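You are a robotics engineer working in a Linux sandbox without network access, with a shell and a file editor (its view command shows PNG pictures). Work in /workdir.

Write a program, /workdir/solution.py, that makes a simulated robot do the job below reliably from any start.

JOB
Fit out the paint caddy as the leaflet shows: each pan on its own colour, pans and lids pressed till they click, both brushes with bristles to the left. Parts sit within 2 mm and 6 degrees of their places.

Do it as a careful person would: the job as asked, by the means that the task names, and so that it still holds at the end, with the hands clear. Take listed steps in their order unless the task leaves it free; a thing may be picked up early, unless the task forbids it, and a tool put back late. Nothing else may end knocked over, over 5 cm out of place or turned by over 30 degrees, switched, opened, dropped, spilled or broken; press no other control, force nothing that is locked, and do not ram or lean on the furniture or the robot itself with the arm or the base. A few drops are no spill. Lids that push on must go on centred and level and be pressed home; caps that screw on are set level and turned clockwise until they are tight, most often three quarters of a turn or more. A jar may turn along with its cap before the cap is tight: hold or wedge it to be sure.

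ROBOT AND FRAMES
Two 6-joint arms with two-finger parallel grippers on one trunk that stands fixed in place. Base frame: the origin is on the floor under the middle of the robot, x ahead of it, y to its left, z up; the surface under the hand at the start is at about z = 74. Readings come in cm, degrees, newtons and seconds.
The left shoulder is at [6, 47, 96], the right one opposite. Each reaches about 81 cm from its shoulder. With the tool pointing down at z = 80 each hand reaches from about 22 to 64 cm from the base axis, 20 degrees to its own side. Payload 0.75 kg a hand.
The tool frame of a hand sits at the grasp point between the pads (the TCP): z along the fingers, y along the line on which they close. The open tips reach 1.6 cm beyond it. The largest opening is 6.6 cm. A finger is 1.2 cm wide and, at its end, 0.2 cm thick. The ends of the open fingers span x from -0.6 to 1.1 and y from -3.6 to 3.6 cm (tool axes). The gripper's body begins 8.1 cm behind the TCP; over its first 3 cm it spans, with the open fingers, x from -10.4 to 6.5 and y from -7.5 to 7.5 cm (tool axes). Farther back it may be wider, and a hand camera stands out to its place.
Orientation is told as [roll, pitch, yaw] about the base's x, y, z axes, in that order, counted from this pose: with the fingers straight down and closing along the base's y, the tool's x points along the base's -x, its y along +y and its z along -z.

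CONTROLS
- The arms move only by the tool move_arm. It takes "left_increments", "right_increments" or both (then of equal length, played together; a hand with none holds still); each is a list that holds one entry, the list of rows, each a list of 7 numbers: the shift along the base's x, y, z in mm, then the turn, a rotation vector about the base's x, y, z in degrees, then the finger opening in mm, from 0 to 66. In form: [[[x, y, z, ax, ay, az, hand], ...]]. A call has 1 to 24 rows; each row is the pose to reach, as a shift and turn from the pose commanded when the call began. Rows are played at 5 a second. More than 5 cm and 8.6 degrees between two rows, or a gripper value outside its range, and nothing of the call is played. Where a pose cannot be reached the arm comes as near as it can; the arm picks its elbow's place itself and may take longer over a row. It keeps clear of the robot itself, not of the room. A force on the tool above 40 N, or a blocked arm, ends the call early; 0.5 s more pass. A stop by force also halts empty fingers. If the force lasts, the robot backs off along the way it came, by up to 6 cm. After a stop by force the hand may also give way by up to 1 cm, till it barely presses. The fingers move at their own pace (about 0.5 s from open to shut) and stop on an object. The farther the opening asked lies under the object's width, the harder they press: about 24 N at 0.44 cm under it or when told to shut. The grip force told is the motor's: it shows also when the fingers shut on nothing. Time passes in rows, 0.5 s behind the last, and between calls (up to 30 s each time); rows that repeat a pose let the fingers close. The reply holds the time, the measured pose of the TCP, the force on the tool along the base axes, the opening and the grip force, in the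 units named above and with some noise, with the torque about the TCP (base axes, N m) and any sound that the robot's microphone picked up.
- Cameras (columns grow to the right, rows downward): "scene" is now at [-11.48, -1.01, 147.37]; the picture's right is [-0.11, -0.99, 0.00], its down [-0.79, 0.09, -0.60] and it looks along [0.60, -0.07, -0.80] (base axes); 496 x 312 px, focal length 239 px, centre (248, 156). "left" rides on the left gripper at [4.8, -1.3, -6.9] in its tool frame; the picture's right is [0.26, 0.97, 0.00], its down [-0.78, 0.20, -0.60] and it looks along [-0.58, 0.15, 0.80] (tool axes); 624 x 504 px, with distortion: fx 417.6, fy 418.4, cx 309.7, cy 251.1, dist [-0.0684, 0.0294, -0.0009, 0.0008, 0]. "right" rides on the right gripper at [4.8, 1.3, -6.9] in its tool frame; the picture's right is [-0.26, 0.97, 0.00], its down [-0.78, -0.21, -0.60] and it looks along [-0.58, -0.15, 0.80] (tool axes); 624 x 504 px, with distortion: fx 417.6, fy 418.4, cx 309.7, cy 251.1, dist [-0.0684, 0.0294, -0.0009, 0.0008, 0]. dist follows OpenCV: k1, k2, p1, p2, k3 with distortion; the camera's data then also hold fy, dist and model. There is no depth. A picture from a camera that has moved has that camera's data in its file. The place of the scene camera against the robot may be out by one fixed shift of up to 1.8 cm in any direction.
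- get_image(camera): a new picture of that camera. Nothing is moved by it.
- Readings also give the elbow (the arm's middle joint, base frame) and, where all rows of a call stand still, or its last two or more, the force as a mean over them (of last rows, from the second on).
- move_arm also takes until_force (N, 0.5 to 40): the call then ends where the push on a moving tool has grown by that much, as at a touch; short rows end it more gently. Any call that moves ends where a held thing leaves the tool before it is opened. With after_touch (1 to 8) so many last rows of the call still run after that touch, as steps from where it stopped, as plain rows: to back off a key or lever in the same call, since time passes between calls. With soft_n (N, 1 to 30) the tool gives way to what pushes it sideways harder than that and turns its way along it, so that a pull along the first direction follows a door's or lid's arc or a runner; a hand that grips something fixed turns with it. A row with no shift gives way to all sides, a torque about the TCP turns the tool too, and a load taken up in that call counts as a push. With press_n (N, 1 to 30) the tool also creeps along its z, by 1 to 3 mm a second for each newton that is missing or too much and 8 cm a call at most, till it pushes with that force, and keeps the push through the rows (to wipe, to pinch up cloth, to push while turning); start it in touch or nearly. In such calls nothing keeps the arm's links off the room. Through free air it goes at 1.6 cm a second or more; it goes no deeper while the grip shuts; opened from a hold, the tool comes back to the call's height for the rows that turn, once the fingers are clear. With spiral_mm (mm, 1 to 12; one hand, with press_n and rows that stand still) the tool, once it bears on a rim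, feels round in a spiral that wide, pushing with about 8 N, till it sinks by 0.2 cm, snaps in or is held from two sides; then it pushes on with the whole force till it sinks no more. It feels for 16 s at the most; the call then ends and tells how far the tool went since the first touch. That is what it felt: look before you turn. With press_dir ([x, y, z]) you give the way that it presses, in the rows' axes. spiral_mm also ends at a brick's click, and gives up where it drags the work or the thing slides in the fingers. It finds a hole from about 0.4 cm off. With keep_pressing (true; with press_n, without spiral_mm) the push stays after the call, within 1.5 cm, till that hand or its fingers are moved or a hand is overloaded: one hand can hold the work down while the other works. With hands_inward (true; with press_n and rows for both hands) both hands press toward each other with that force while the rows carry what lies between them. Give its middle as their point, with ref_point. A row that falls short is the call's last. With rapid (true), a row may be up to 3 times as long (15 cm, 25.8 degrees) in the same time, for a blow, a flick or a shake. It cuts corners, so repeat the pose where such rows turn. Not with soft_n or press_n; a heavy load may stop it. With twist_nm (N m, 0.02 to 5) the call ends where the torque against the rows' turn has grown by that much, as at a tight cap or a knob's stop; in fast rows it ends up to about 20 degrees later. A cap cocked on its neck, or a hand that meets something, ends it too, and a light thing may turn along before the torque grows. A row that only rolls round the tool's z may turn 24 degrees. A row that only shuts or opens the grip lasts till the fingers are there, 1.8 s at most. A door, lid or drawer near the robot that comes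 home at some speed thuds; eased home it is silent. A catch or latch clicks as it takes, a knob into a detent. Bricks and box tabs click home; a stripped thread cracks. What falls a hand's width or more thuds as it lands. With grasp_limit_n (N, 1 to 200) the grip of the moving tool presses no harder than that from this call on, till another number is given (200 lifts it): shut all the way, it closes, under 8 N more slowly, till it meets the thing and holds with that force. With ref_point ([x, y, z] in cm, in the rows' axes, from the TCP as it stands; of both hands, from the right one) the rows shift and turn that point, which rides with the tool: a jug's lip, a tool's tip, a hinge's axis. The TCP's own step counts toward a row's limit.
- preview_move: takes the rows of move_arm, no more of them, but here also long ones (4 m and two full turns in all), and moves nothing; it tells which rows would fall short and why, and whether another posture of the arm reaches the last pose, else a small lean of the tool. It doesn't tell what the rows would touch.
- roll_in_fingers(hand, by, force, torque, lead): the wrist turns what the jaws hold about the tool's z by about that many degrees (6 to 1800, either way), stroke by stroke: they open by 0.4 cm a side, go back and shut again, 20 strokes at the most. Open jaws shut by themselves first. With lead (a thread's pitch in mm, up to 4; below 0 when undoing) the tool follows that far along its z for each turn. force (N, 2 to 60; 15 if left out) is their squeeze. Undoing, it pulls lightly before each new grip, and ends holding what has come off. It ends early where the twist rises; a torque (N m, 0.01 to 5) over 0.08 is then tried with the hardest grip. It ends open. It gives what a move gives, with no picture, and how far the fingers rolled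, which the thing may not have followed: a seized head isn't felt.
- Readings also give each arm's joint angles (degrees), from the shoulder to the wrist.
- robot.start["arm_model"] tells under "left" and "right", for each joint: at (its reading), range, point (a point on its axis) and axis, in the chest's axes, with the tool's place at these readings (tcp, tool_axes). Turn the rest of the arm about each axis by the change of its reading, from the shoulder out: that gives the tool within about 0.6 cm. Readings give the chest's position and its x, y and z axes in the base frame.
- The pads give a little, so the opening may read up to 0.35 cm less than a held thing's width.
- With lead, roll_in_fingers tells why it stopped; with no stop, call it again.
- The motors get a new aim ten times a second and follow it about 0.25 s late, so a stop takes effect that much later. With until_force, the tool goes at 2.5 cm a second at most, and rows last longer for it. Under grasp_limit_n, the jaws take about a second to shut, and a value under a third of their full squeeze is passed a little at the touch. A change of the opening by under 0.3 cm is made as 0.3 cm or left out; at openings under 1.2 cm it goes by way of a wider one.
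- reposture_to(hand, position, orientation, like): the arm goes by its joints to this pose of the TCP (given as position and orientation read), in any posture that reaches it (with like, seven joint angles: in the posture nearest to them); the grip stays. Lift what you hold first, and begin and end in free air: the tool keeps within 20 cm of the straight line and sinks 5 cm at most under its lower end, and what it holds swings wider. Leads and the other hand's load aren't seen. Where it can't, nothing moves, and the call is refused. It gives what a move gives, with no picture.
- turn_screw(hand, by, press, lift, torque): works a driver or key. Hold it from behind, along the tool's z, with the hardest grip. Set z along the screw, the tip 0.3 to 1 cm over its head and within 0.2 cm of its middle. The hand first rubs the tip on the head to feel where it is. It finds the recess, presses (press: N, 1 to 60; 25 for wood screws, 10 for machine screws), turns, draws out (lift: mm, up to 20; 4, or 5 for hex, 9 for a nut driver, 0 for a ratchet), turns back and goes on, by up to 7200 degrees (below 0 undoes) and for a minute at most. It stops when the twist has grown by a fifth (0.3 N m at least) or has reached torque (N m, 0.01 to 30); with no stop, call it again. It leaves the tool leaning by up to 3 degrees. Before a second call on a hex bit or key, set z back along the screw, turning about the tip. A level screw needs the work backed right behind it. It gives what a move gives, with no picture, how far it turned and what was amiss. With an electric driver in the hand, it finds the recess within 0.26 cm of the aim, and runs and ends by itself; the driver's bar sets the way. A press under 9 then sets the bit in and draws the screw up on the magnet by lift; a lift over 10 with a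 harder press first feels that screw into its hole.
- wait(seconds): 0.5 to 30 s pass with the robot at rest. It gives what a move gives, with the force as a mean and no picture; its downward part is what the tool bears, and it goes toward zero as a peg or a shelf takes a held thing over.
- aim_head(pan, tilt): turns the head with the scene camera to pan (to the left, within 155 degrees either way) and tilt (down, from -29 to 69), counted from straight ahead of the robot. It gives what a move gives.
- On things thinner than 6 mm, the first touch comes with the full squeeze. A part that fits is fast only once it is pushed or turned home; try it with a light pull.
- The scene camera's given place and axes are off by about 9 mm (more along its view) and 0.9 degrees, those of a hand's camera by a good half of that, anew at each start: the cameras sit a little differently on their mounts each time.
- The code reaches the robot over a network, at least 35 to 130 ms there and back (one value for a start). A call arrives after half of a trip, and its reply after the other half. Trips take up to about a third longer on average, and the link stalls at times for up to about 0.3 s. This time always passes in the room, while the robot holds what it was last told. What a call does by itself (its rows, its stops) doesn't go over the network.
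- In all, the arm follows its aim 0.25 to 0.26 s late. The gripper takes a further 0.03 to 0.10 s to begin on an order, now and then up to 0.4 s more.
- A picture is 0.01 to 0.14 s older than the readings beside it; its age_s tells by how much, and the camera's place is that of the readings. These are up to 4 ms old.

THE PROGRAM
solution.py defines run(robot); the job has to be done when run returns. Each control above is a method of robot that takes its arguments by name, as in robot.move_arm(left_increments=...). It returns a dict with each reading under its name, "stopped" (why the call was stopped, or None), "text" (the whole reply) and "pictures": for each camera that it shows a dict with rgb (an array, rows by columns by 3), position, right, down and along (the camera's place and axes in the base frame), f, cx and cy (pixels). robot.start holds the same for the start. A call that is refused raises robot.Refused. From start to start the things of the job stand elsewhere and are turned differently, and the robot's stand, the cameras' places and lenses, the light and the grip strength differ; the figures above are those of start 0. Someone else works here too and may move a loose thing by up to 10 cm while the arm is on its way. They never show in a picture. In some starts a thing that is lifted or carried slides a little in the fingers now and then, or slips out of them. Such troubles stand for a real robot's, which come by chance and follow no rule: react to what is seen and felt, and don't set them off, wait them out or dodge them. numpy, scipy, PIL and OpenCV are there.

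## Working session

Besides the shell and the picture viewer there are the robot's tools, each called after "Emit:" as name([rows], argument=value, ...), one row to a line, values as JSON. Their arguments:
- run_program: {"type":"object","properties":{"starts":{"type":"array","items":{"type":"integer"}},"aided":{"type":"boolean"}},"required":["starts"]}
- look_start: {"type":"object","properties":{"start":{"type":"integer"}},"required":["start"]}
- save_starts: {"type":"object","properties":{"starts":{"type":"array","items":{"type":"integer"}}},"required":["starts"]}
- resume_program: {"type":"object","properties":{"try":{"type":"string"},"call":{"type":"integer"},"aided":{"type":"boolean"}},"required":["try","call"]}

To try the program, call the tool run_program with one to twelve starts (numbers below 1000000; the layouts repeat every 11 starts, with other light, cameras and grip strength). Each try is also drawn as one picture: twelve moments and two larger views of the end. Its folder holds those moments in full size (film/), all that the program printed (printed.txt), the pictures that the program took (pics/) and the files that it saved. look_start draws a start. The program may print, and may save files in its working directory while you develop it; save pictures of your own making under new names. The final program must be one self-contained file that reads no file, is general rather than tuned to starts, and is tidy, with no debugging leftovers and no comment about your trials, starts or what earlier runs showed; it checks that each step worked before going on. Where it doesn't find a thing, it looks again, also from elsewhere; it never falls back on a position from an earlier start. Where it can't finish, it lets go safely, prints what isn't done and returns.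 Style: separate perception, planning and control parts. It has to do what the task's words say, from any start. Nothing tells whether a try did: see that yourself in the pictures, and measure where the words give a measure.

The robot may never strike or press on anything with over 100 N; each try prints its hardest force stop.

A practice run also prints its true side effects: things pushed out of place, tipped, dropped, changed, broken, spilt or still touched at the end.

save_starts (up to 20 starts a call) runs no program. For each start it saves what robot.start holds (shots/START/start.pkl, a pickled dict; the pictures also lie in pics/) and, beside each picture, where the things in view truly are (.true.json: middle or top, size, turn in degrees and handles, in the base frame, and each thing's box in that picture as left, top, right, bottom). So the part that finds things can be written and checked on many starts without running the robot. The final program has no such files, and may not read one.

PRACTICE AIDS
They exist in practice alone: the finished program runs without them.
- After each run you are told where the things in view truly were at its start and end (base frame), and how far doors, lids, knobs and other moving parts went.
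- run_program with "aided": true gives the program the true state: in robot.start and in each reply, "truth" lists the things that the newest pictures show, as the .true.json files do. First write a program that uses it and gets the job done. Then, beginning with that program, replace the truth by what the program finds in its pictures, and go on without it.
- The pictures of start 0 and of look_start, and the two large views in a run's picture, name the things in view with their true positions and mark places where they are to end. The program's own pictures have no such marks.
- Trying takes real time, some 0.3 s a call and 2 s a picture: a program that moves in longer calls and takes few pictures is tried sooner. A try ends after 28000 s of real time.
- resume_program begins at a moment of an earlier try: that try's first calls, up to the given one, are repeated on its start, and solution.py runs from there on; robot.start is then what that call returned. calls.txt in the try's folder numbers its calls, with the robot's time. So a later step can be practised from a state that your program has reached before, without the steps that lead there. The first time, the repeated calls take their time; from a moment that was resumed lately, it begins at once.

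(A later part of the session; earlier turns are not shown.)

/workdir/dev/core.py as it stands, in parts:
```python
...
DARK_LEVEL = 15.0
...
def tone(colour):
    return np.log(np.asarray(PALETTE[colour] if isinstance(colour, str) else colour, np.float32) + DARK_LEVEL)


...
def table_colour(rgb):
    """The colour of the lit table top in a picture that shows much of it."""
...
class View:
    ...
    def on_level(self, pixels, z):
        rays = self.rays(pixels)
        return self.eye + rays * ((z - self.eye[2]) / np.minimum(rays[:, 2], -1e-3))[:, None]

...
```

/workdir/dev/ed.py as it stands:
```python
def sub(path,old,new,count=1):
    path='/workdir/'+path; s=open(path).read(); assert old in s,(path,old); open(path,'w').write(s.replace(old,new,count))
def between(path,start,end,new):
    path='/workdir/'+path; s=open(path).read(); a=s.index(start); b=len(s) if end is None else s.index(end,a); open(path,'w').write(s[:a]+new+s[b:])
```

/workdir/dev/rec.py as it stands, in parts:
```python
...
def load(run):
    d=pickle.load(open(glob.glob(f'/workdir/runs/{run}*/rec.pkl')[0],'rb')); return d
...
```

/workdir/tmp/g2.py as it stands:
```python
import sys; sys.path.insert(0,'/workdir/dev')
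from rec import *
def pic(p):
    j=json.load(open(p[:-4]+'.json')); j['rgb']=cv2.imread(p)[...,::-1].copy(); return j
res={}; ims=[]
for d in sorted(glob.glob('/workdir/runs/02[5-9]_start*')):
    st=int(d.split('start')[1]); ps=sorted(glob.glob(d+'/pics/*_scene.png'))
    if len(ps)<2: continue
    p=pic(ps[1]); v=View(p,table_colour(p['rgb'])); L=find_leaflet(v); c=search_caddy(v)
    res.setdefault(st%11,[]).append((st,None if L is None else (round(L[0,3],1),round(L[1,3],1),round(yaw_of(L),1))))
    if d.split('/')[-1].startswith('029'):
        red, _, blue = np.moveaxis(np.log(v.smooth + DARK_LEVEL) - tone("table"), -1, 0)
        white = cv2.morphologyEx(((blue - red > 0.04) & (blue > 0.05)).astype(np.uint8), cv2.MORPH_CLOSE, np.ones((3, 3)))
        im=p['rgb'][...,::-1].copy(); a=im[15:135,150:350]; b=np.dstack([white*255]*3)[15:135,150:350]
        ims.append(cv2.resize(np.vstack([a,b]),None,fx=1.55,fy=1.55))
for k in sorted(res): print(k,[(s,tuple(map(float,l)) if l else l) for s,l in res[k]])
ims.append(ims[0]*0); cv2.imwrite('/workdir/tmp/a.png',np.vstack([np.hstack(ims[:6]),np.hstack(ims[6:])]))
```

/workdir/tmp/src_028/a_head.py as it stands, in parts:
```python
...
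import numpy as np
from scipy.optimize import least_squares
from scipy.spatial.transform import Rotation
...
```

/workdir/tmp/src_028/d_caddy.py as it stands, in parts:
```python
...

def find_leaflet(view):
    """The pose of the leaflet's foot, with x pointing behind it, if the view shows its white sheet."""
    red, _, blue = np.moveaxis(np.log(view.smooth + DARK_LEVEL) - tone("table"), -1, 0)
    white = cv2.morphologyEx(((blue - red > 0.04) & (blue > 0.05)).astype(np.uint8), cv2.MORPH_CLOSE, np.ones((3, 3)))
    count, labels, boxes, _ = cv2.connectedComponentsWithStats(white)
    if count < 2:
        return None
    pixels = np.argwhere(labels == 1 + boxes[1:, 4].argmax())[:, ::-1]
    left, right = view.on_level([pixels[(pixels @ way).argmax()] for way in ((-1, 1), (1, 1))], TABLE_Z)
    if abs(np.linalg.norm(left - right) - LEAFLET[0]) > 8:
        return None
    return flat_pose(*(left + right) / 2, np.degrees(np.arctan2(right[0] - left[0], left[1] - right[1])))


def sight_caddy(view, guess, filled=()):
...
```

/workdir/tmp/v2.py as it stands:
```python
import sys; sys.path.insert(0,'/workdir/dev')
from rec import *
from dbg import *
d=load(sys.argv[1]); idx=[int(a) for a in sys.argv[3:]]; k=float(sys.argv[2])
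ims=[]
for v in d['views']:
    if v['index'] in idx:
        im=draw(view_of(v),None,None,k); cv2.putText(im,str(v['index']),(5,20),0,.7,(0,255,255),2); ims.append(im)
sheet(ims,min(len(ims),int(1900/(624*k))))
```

View /workdir/tmp/a.png

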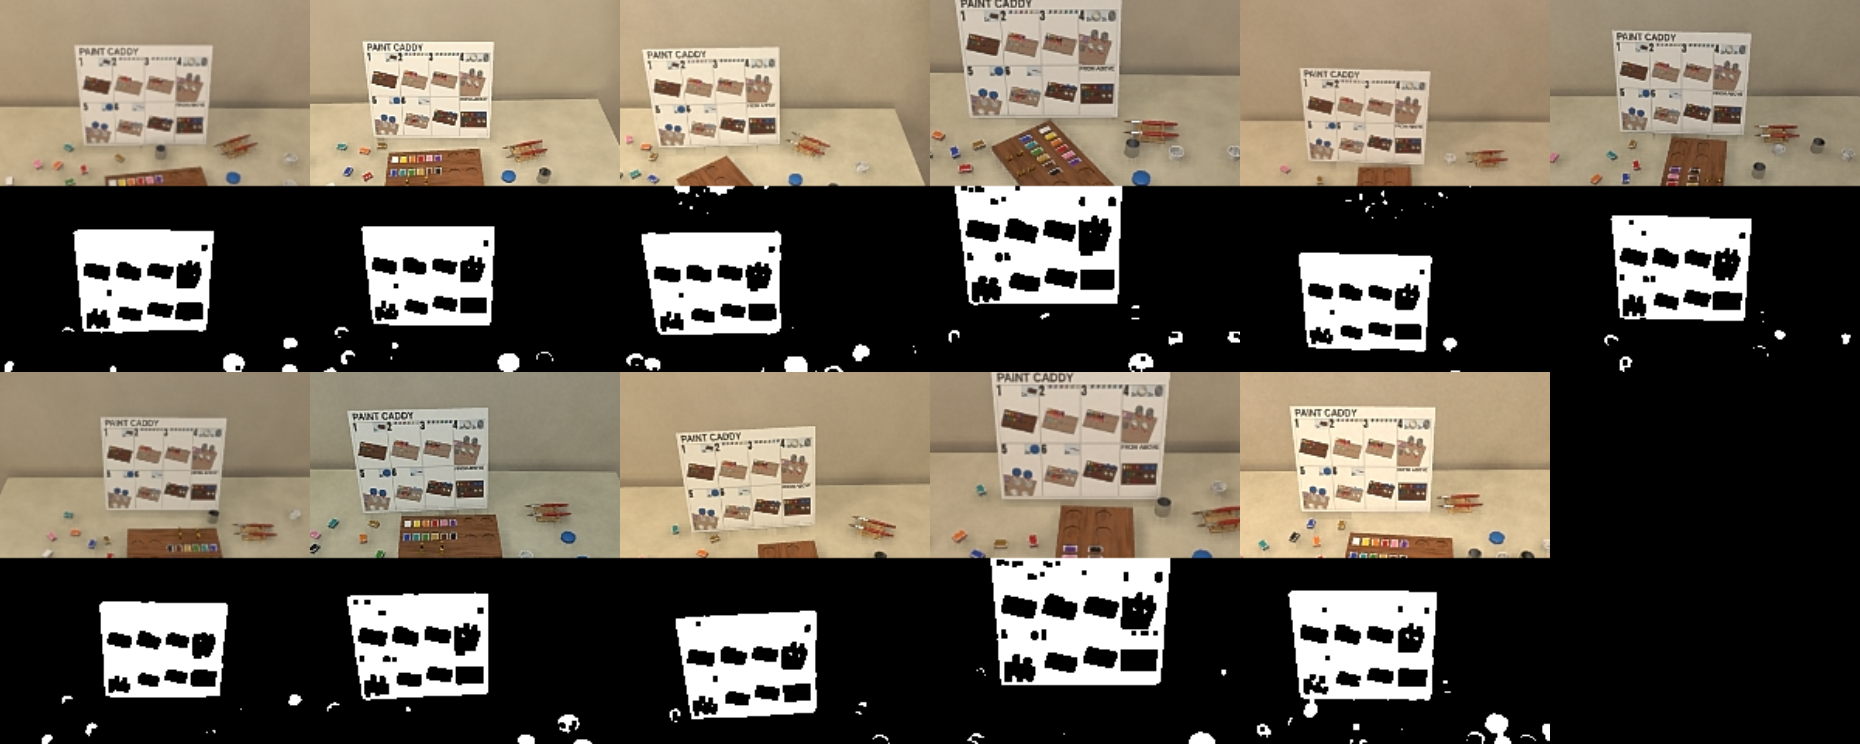

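```bash
cd /workdir; cat > tmp/e3.py <<'EOF'
import sys; sys.path.insert(0,'/workdir/dev')
from ed import sub, between
between('src/d_caddy.py','def find_leaflet(view):','    left, right = view.on_level(','''def find_leaflet(view):
    """The pose of the leaflet's foot, with x pointing behind it, if the view shows its white sheet.

    The sheet's outline is filled in and rid of small things that show right beside it.
    """
    red, _, blue = np.moveaxis(np.log(view.smooth + DARK_LEVEL) - tone("table"), -1, 0)
    white = cv2.morphologyEx(((blue - red > 0.04) & (blue > 0.05)).astype(np.uint8), cv2.MORPH_CLOSE, np.ones((3, 3)))
    _, labels, boxes, _ = cv2.connectedComponentsWithStats(white)
    sheet = (labels == 1 + np.r_[boxes[1:, 4], 0].argmax()).astype(np.uint8)
    sheet = binary_fill_holes(cv2.morphologyEx(sheet, cv2.MORPH_CLOSE, np.ones((7, 7))))
    pixels = np.argwhere(cv2.morphologyEx(sheet.astype(np.uint8), cv2.MORPH_OPEN, np.ones((19, 19))))[:, ::-1]
    if not len(pixels):
        return None
''')
sub('src/a_head.py','from scipy.optimize','from scipy.ndimage import binary_fill_holes\nfrom scipy.optimize')
EOF
python3 tmp/e3.py; ./build.sh; python3 tmp/g2.py; grep -n "TROUBLE\|gather\|survey\|close_look\|inspect\|seek" runs/030_start61/trace.txt | cut -c1-220 | sed -n '1,8p;22,80p'
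```

```text
0 [(44, (70.8, 5.8, -2.1)), (55, (67.3, 7.2, -1.9)), (0, (68.7, 7.3, -0.0)), (66, (71.4, 8.7, -1.0))]
1 [(45, (72.1, 1.9, -1.2)), (1, (69.4, -0.2, 0.8)), (56, (71.4, 2.5, 1.1))]
2 [(46, (75.2, 12.3, -2.8)), (2, (79.8, 12.3, -4.4)), (57, (75.5, 11.2, -1.2))]
3 [(36, (70.5, 15.4, 2.1)), (47, (68.6, 16.7, 3.1)), (58, (70.9, 18.5, -0.1))]
4 [(48, (74.9, 9.3, 1.0)), (59, (75.7, 11.4, -0.8))]
5 [(49, (68.5, 9.6, -3.0)), (5, (69.9, 8.7, -0.1)), (60, (64.5, 9.0, -1.1))]
6 [(50, (74.2, 6.0, -1.8)), (61, (75.1, 6.9, -2.2))]
7 [(51, (76.0, -4.5, -1.0)), (62, (76.4, -4.0, 0.0))]
8 [(41, (70.0, 10.9, 4.3)), (52, (76.8, 12.1, 4.7)), (63, (72.5, 12.0, 4.3))]
9 [(53, (65.7, 6.7, 4.7)), (64, (65.4, 6.0, 4.0))]
10 [(54, (74.0, 2.1, 3.1)), (65, (70.7, 0.1, 1.6))]
1:[18] gather_sights left n6 cost 21 split 0 (57.32,2.15,75.80,-5.0) truth [([55.3, 1.0], -6.0)] [-0.57  0.16 -0.39 -1.72 -2.88 -0.23]
2:[33] gather_sights right n13 cost 33 split 0 (55.60,0.40,75.80,-7.3) truth [([55.3, 1.0], -6.0)] [ 1.55  0.14 -0.38 -1.72 -2.88 -0.25 -1.3  -0.18  0.05  1.65  1.22 -1.59]
3:[38] gather_sights left n15 cost 40 split 0 (55.59,0.41,75.80,-7.2) truth [([55.3, 1.0], -6.0)] [ 1.54  0.03 -0.26 -1.72 -2.89 -0.27 -1.29 -0.18  0.04  1.65  1.22 -1.59]
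4:[52] survey left 13 parts; off [('lid', -1), ('brush', -2), ('dish', -2), ('cup', -2)]
5:[67] survey right 19 parts; off [('lid', -1)]
6:[83] survey right 20 parts; off []
8:[86] close_look purple(32.6,12.2) s1.00 d40 -> purple(32.6,12.2) s1.00 d19
21:[138] close_look white(44.7,46.5) s0.84 d38 -> white(44.7,46.4) s1.00 d19
129:[332] close_look black(49.2,35.9) s1.00 d23 -> black(49.2,35.9) s1.00 d19
138:[351] inspect [ 64. -49.] -> []
139:[351] close_look dish(63.7,-48.9) s0.83 d47 -> None
140:[351] fill TROUBLE a part is not where it was
142:[378] survey right 8 parts; off []
143:[382] inspect [ 64. -49.] -> ['dish(63.8,-48.7) s0.60 d22']
144:[382] close_look dish(63.8,-48.7) s0.61 d42 -> dish(63.8,-48.7) s0.60 d22
156:[400] close_look dish(66.1,-27.0) s0.74 d40 -> dish(66.2,-27.0) s0.67 d18
159:[412] inspect [ 56. -31.] -> ['dish(55.7,-31.5) s0.69 d22']
160:[412] close_look dish(55.8,-31.5) s1.00 d60 -> dish(55.7,-31.5) s0.69 d22
172:[430] inspect [ 56. -19.] -> ['cup(56.2,-19.2) s0.88 d22']
173:[430] close_look cup(56.1,-19.2) s0.73 d46 -> cup(56.2,-19.2) s0.88 d22
185:[449] close_look cup(67.0,-39.4) s0.88 d26 -> cup(67.0,-39.6) s0.85 d19
188:[460] close_look cup(57.0,-39.0) s1.00 d60 -> cup(57.0,-39.0) s0.87 d19
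193:[472] watch TROUBLE the caddy is not where it was
194:[472] enter TROUBLE the caddy is not where it was
195:[472] fill TROUBLE the caddy is not where it was
202:[487] seek_fallen cup [ 56.84 -38.97  74.  ] -> cup [ 56.8  -39.04  74.  ] tilt 0 yaw -1 s0.86 perched False T[([57.0, -38.4, 75.8], 74.0, 0), ([39.4, -3.5, 77.1], 75.3, 2)]
203:[489] close_look cup(56.8,-39.0) s0.86 d24 -> cup(56.8,-39.0) s0.88 d19
208:[504] watch TROUBLE the caddy is not where it was
209:[504] enter TROUBLE the caddy is not where it was
210:[504] fill TROUBLE the caddy is not where it was
217:[520] seek_fallen cup [ 56.85 -38.94  74.  ] -> cup [ 56.84 -38.87  74.  ] tilt 0 yaw -5 s0.85 perched False T[([57.0, -38.3, 75.8], 74.0, 0), ([39.4, -3.5, 77.1], 75.3, 2)]
218:[522] close_look cup(56.8,-38.9) s0.85 d24 -> cup(56.8,-38.8) s0.85 d19
223:[534] watch TROUBLE the caddy is not where it was
224:[534] enter TROUBLE the caddy is not where it was
225:[534] fill TROUBLE the caddy is not where it was
232:[549] seek_fallen cup [ 56.93 -38.78  74.  ] -> cup [ 56.93 -38.83  74.  ] tilt 0 yaw -8 s0.91 perched False T[([57.1, -38.2, 75.8], 74.0, 0), ([39.4, -3.5, 77.1], 75.3, 2)]
233:[551] close_look cup(56.9,-38.8) s0.91 d24 -> cup(56.9,-38.8) s0.93 d19
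245:[570] close_look lid(44.1,-28.6) s1.00 d39 -> lid(44.1,-28.7) s0.73 d18
254:[586] inspect [ 45. -20.] -> []
255:[586] close_look lid(44.6,-20.4) s0.94 d21 -> None
256:[586] fill TROUBLE a part is not where it was
258:[604] survey right 3 parts; off [('white', 1), ('lid', -1)]
259:[607] inspect [ 18. -60.] -> []
260:[625] survey right 2 parts; off [('lid', -1)]
261:[645] survey right 2 parts; off [('lid', -1)]
262:[662] survey left 2 parts; off [('lid', -1)]
263:[676] survey left 2 parts; off [('lid', -1)]
264:[695] survey right 2 parts; off [('lid', -1)]
265:[711] survey right 3 parts; off []
266:[715] inspect [ 45. -20.] -> []
267:[715] close_look lid(44.6,-20.3) s0.93 d42 -> None
268:[715] fill TROUBLE a part is not where it was
270:[734] survey right 3 parts; off []
271:[736] close_look lid(44.5,-20.5) s1.00 d42 -> lid(44.5,-20.4) s0.71 d18
280:[752] close_look brush(72.2,-27.2) s0.94 d21 -> brush(72.1,-27.1) s0.98 d17
303:[796] close_look brush(76.6,-27.3) s0.87 d20 -> brush(76.2,-27.4) s0.92 d17
```

```bash
cd /workdir; python3 tmp/v2.py 030_start61 0.6 22 349 351 382 472 570 584 586 715 736 2>/dev/null; cat > tmp/g3.py <<'EOF'
import sys; sys.path.insert(0,'/workdir/dev')
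from rec import *
out=[]
for d in sorted(glob.glob('/workdir/runs/02[5-9]_start*')+glob.glob('/workdir/shots/*')):
    for side in('left','right','scene'):
        ps=sorted(glob.glob(d+f'/pics/*_{side}.png'))
        if not ps: continue
        im=cv2.imread(ps[0])[...,::-1].copy(); out.append((table_colour(im).max(),d.split('/')[-1],side,table_colour(im),(im.max(2)>=254).mean(),(im.min(2)>=254).mean()))
out.sort(key=lambda o:-o[4])
print(len(out))
for o in out[:25]: print(o)
print(np.percentile([o[0] for o in out if o[2]!='scene'],[0,5,25,50,75,90,95,100]))
EOF
python3 tmp/g3.py
```

```text
180
(np.float64(255.0), '029_start61', 'right', array([255., 254., 240.]), np.float64(0.4677070614570615), np.float64(0.17871133496133496))
(np.float64(198.0), '027_start53', 'scene', array([198., 174., 138.]), np.float64(0.057724617452440036), np.float64(0.0009628308519437551))
(np.float64(188.0), '029_start66', 'scene', array([188., 163., 126.]), np.float64(0.018733198924731184), np.float64(0.00016801075268817206))
(np.float64(184.0), '029_start58', 'scene', array([184., 162., 126.]), np.float64(0.009647694375516956), np.float64(1.9385856079404466e-05))
(np.float64(146.0), '029_start57', 'scene', array([146., 126., 100.]), np.float64(0.007521712158808933), np.float64(0.0003166356492969396))
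(np.float64(176.0), '027_start51', 'scene', array([176., 156., 119.]), np.float64(0.004788306451612903), np.float64(0.0))
(np.float64(182.0), '9', 'scene', array([182., 170., 143.]), np.float64(0.004361817617866005), np.float64(0.0007625103391232424))
(np.float64(191.0), '23', 'scene', array([191., 160., 123.]), np.float64(0.0025589330024813894), np.float64(0.0))
(np.float64(179.0), '029_start64', 'scene', array([179., 157., 122.]), np.float64(0.002462003722084367), np.float64(3.230976013234078e-05))
(np.float64(177.0), '28', 'scene', array([177., 160., 130.]), np.float64(0.0016542597187758478), np.float64(7.754342431761787e-05))
(np.float64(173.0), '18', 'scene', array([173., 154., 122.]), np.float64(0.0015314826302729528), np.float64(9.692928039702234e-05))
(np.float64(173.0), '025_start41', 'scene', array([173., 155., 121.]), np.float64(0.0014216294458229942), np.float64(7.754342431761787e-05))
(np.float64(203.0), '028_start0', 'right', array([203., 180., 134.]), np.float64(0.00047695360195360194), np.float64(0.0))
(np.float64(203.0), '0', 'right', array([203., 180., 134.]), np.float64(0.00047695360195360194), np.float64(0.0))
(np.float64(174.0), '14', 'scene', array([174., 155., 123.]), np.float64(0.0004394127377998346), np.float64(0.0))
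(np.float64(170.0), '20', 'scene', array([170., 156., 129.]), np.float64(0.00041356492969396195), np.float64(4.523366418527709e-05))
(np.float64(165.0), '6', 'scene', array([165., 154., 124.]), np.float64(0.00041356492969396195), np.float64(4.523366418527709e-05))
(np.float64(176.0), '027_start52', 'scene', array([176., 161., 137.]), np.float64(0.00035540736145574855), np.float64(0.0))
(np.float64(163.0), '026_start44', 'scene', array([163., 145., 115.]), np.float64(0.00029724979321753514), np.float64(6.4619520264681555e-06))
(np.float64(167.0), '22', 'scene', array([167., 150., 119.]), np.float64(0.00029724979321753514), np.float64(6.4619520264681555e-06))
(np.float64(175.0), '30', 'scene', array([175., 156., 126.]), np.float64(0.0002649400330851944), np.float64(0.0))
(np.float64(166.0), '17', 'scene', array([166., 151., 121.]), np.float64(0.00022616832092638544), np.float64(1.9385856079404466e-05))
(np.float64(160.0), '027_start48', 'scene', array([160., 137., 107.]), np.float64(0.0002197063688999173), np.float64(1.9385856079404466e-05))
(np.float64(157.0), '12', 'scene', array([157., 138., 112.]), np.float64(0.00020678246484698098), np.float64(1.2923904052936311e-05))
(np.float64(193.0), '029_start66', 'left', array([193., 172., 136.]), np.float64(0.0001748829873829874), np.float64(0.0))
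[136.  149.  162.  173.5 188.  194.2 203.1 255. ]
```

View /workdir/tmp/a.png

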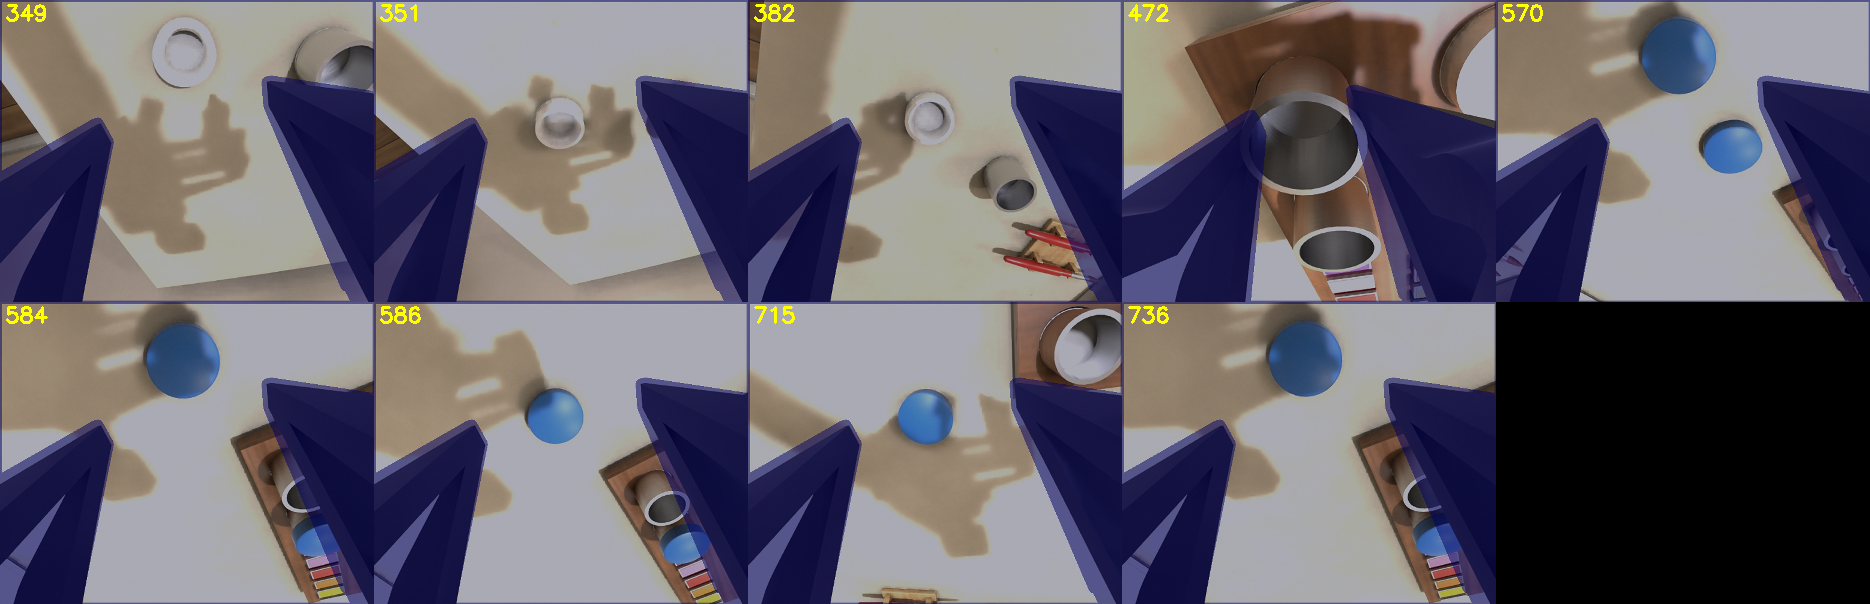

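```bash
cd /workdir; cat > tmp/g4.py <<'EOF'
import sys; sys.path.insert(0,'/workdir/dev')
from rec import *
d='/workdir/runs/029_start61/pics/'
ims=[cv2.imread(d+f) for f in('000_left.png','000_right.png')]+[cv2.imread(sorted(glob.glob(d+'*_right.png'))[3])]
cv2.imwrite('/workdir/tmp/a.png',np.hstack(ims))
im=ims[1][...,::-1].reshape(-1,3).astype(float)
for b in range(100,256,10):
    m=(np.abs(im[:,2]-b)<3)&(im[:,0]>im[:,2]*1.0)
    if m.sum()>50: print(b,m.sum(),np.percentile(im[m],[10,50,90],axis=0).ravel())
print('left',table_colour(ims[0][...,::-1].copy()))
print(json.load(open(d+'000_right.json')))
W=[]
for dd in sorted(glob.glob('/workdir/runs/02[5-9]_start*')+glob.glob('/workdir/shots/*')):
    W.append([table_colour(cv2.imread(dd+f'/pics/000_{s}.png')[...,::-1].copy()) for s in('left','right','scene')])
W=np.array(W); print(np.sort(W[:,:2,1].ravel()).astype(int)); print(np.sort(W[:,2,1]).astype(int))
for name,r in (('r/g',W[...,0]/W[...,1]),('g/b',W[...,1]/W[...,2])):
    print(name,r.mean(0),r.std(0),'diff l-r',np.std(r[:,0]-r[:,1]), np.corrcoef(r[:,0],r[:,1])[0,1])
EOF
python3 tmp/g4.py
```

```text
100 4966 [147. 124.  98. 205. 140. 100. 221. 147. 102.]
110 1644 [145.  127.3 108.  165.  142.  110.  204.  148.  112. ]
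120 1503 [150. 136. 118. 172. 151. 120. 184. 159. 122.]
130 2802 [171. 154. 128. 186. 163. 130. 193. 169. 132.]
140 3878 [176. 162. 138. 198. 175. 140. 204. 179. 142.]
150 4198 [183. 168. 148. 212. 187. 150. 217. 191. 152.]
160 3644 [196. 181. 158. 221. 197. 160. 231. 203. 162.]
170 2571 [207. 192. 168. 225. 204. 170. 237. 211. 172.]
180 2162 [217. 203. 178. 230. 211. 180. 246. 221. 182.]
190 1949 [229. 215. 188. 242. 223. 190. 253. 231. 192.]
200 2721 [242. 227. 198. 250. 233. 200. 255. 241. 202.]
210 5308 [253. 241. 208. 255. 245. 210. 255. 249. 212.]
220 4698 [254. 253. 218. 255. 254. 220. 255. 255. 222.]
230 7533 [254. 253. 228. 255. 255. 230. 255. 255. 232.]
240 11635 [253. 253. 238. 255. 255. 240. 255. 255. 242.]
250 16411 [253. 253. 248. 255. 255. 250. 255. 255. 252.]
left [167. 150. 122.]
{'position': [27.3, -13.63, 109.31], 'right': [0.2516, 0.9678, -0.0108], 'down': [0.7807, -0.1962, 0.5934], 'along': [0.5722, -0.1577, -0.8048], 'f': 417.6, 'cx': 309.7, 'cy': 251.1, 'fy': 418.4, 'dist': [-0.0684, 0.0294, -0.0009, 0.0008, 0], 'model': 'radial', 'age_s': 0.034}
[120 125 125 132 134 135 136 136 136 138 138 139 139 139 139 140 140 141 141 141 141 141 142 142 143 143 143 144 144 146 146 146 146 146 147 147 148 148 148 148 149 150 150 150 150 150 150 151 151 151 153 153 153 154
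 155 155 155 155 156 156 157 158 159 159 159 159 160 161 161 161 161 162 162 162 163 163 163 163 164 164 164 165 166 167 167 167 167 168 168 168 169 169 169 170 170 170 171 171 171 172 172 173 173 174 176 178 178 178
 178 180 180 180 180 182 183 185 186 189 191 254]
[122 122 126 130 131 131 133 133 133 137 137 138 138 139 139 139 139 140 140 141 142 143 143 144 145 145 146 146 147 149 149 149 149 150 150 151 151 151 151 153 153 153 154 154 155 155 156 156 156 156 157 160 160 161
 161 161 162 163 170 174]
r/g [1.12 1.11 1.12] [0.03 0.04 0.03] diff l-r 0.038085512311201 0.3326925677761275
g/b [1.26 1.26 1.25] [0.04 0.05 0.04] diff l-r 0.03937338171900463 0.6243266186846107
```

View /workdir/tmp/a.png

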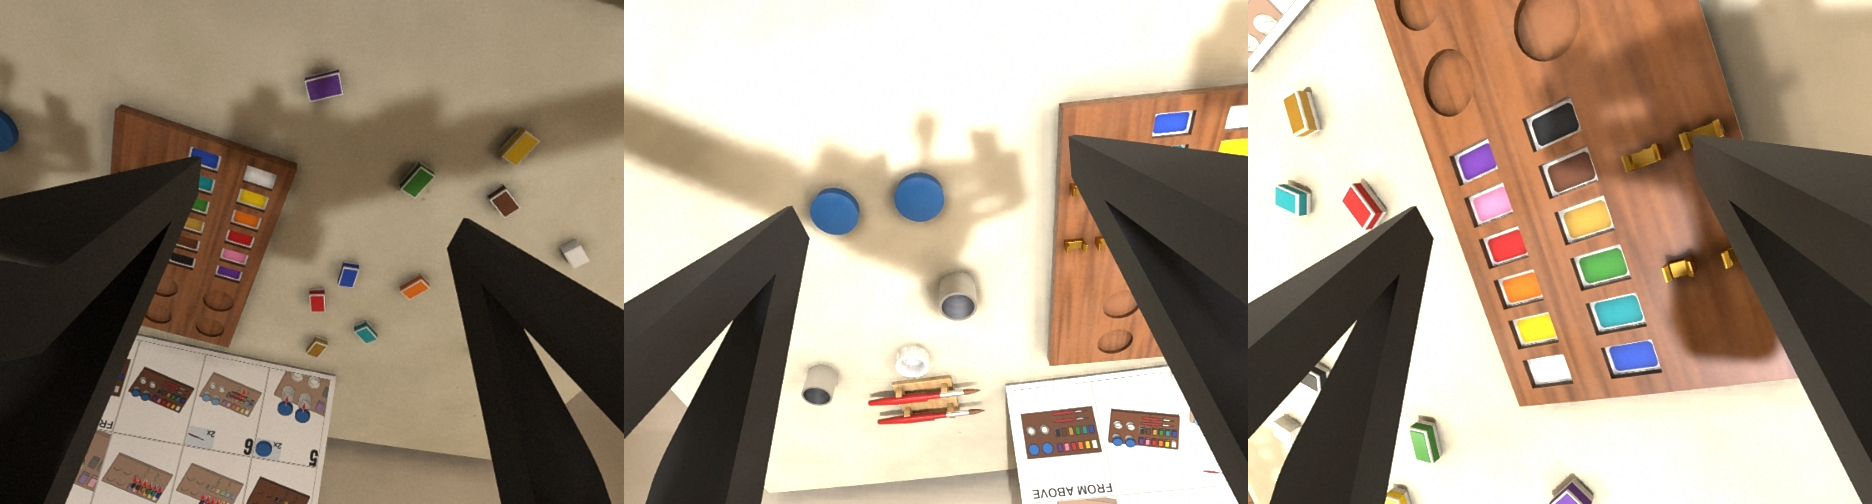

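```bash
cd /workdir; cat > tmp/seq.py <<'EOF'
import sys,glob,cv2,numpy as np
d=glob.glob(f'/workdir/runs/{sys.argv[1]}*')[0]; a,b=int(sys.argv[2]),int(sys.argv[3]); k=float(sys.argv[4]) if len(sys.argv)>4 else .38
calls=[l.split() for l in open(d+'/calls.txt')]; gets=[c for c in calls if c[3]=='get_image']
ps=[p for p in sorted(glob.glob(d+'/pics/*.png'),key=lambda p:int(p.split('/')[-1].split('_')[0])) if not p.split('/')[-1].startswith('000')]
print(len(ps),len(gets)); ims=[]
for p,c in zip(ps,gets):
    if a<=int(c[0])<=b:
        im=cv2.resize(cv2.imread(p),(int(624*k),int(504*k)),interpolation=cv2.INTER_AREA); cv2.putText(im,c[0]+' '+p.split('/')[-1][:5],(4,16),0,.55,(0,255,255),2); ims.append(im)
n=int(1900/(624*k))
while len(ims)%n: ims.append(ims[0]*0)
cv2.imwrite('/workdir/tmp/a.png',np.vstack([np.hstack(ims[i:i+n]) for i in range(0,len(ims),n)]))
EOF
python3 tmp/seq.py 029_start64 340 540; sed -n '400,540p' runs/029_start64/calls.txt | awk '{printf "%s:%s%s ",$1,$2,($4=="get_image"?"G":"")}'
```

```text
115 115
400:705.8 401:705.9G 402:709.5 403:709.6G 404:711.5 405:713.7 406:714.6 407:715.6 408:719.0 409:719.1G 410:720.6 411:723.7 412:725.9 413:726.1G 414:727.1 415:728.9 416:730.3 417:730.4G 418:733.9 419:734.0G 420:736.4 421:737.8 422:738.7 423:742.5 424:742.6G 425:744.1 426:745.1 427:746.0 428:747.0 429:750.2 430:752.8 431:752.8G 432:753.9 433:755.7 434:757.0 435:757.2G 436:759.5 437:761.2 438:762.2 439:764.8 440:767.1 441:769.3 442:769.3G 443:771.9 444:772.0G 445:774.3 446:776.0 447:778.7 448:781.0 449:783.2 450:783.2G 451:785.8 452:785.9G 453:788.1 454:789.9 455:790.9 456:793.5 457:794.2 458:796.0 459:797.4 460:799.6 461:799.7G 462:801.9 463:803.3 464:804.3 465:806.9 466:807.0G 467:808.5 468:809.5 469:810.4 470:813.6 471:816.2 472:817.0 473:818.8 474:820.1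 475:823.0 476:823.0G 477:825.5 478:826.8 479:827.8 480:832.4 481:832.5G 482:834.0 483:837.1 484:839.3 485:839.4G 486:840.5 487:841.4 488:842.4 489:843.4 490:844.3 491:845.1 492:846.7 493:848.1 494:848.1G 495:852.1 496:852.1G 497:854.4 498:855.8 499:856.9 500:857.8 501:858.8 502:863.8 503:863.9G 504:865.4 505:868.5 506:870.7 507:870.8G 508:871.9 509:872.8 510:874.5 511:875.9 512:876.0G 513:878.0 514:879.4 515:880.4 516:881.4 517:883.4 518:883.4G 519:884.9 520:888.2 521:890.5 522:890.6G 523:891.7 524:892.7 525:894.2 526:895.6 527:895.7G 528:897.4 529:897.5G 530:899.2 531:899.2G 532:901.5 533:901.7G 534:904.4 535:904.5G 536:907.6 537:907.7G 538:909.0 539:909.1G 540:913.2 
```

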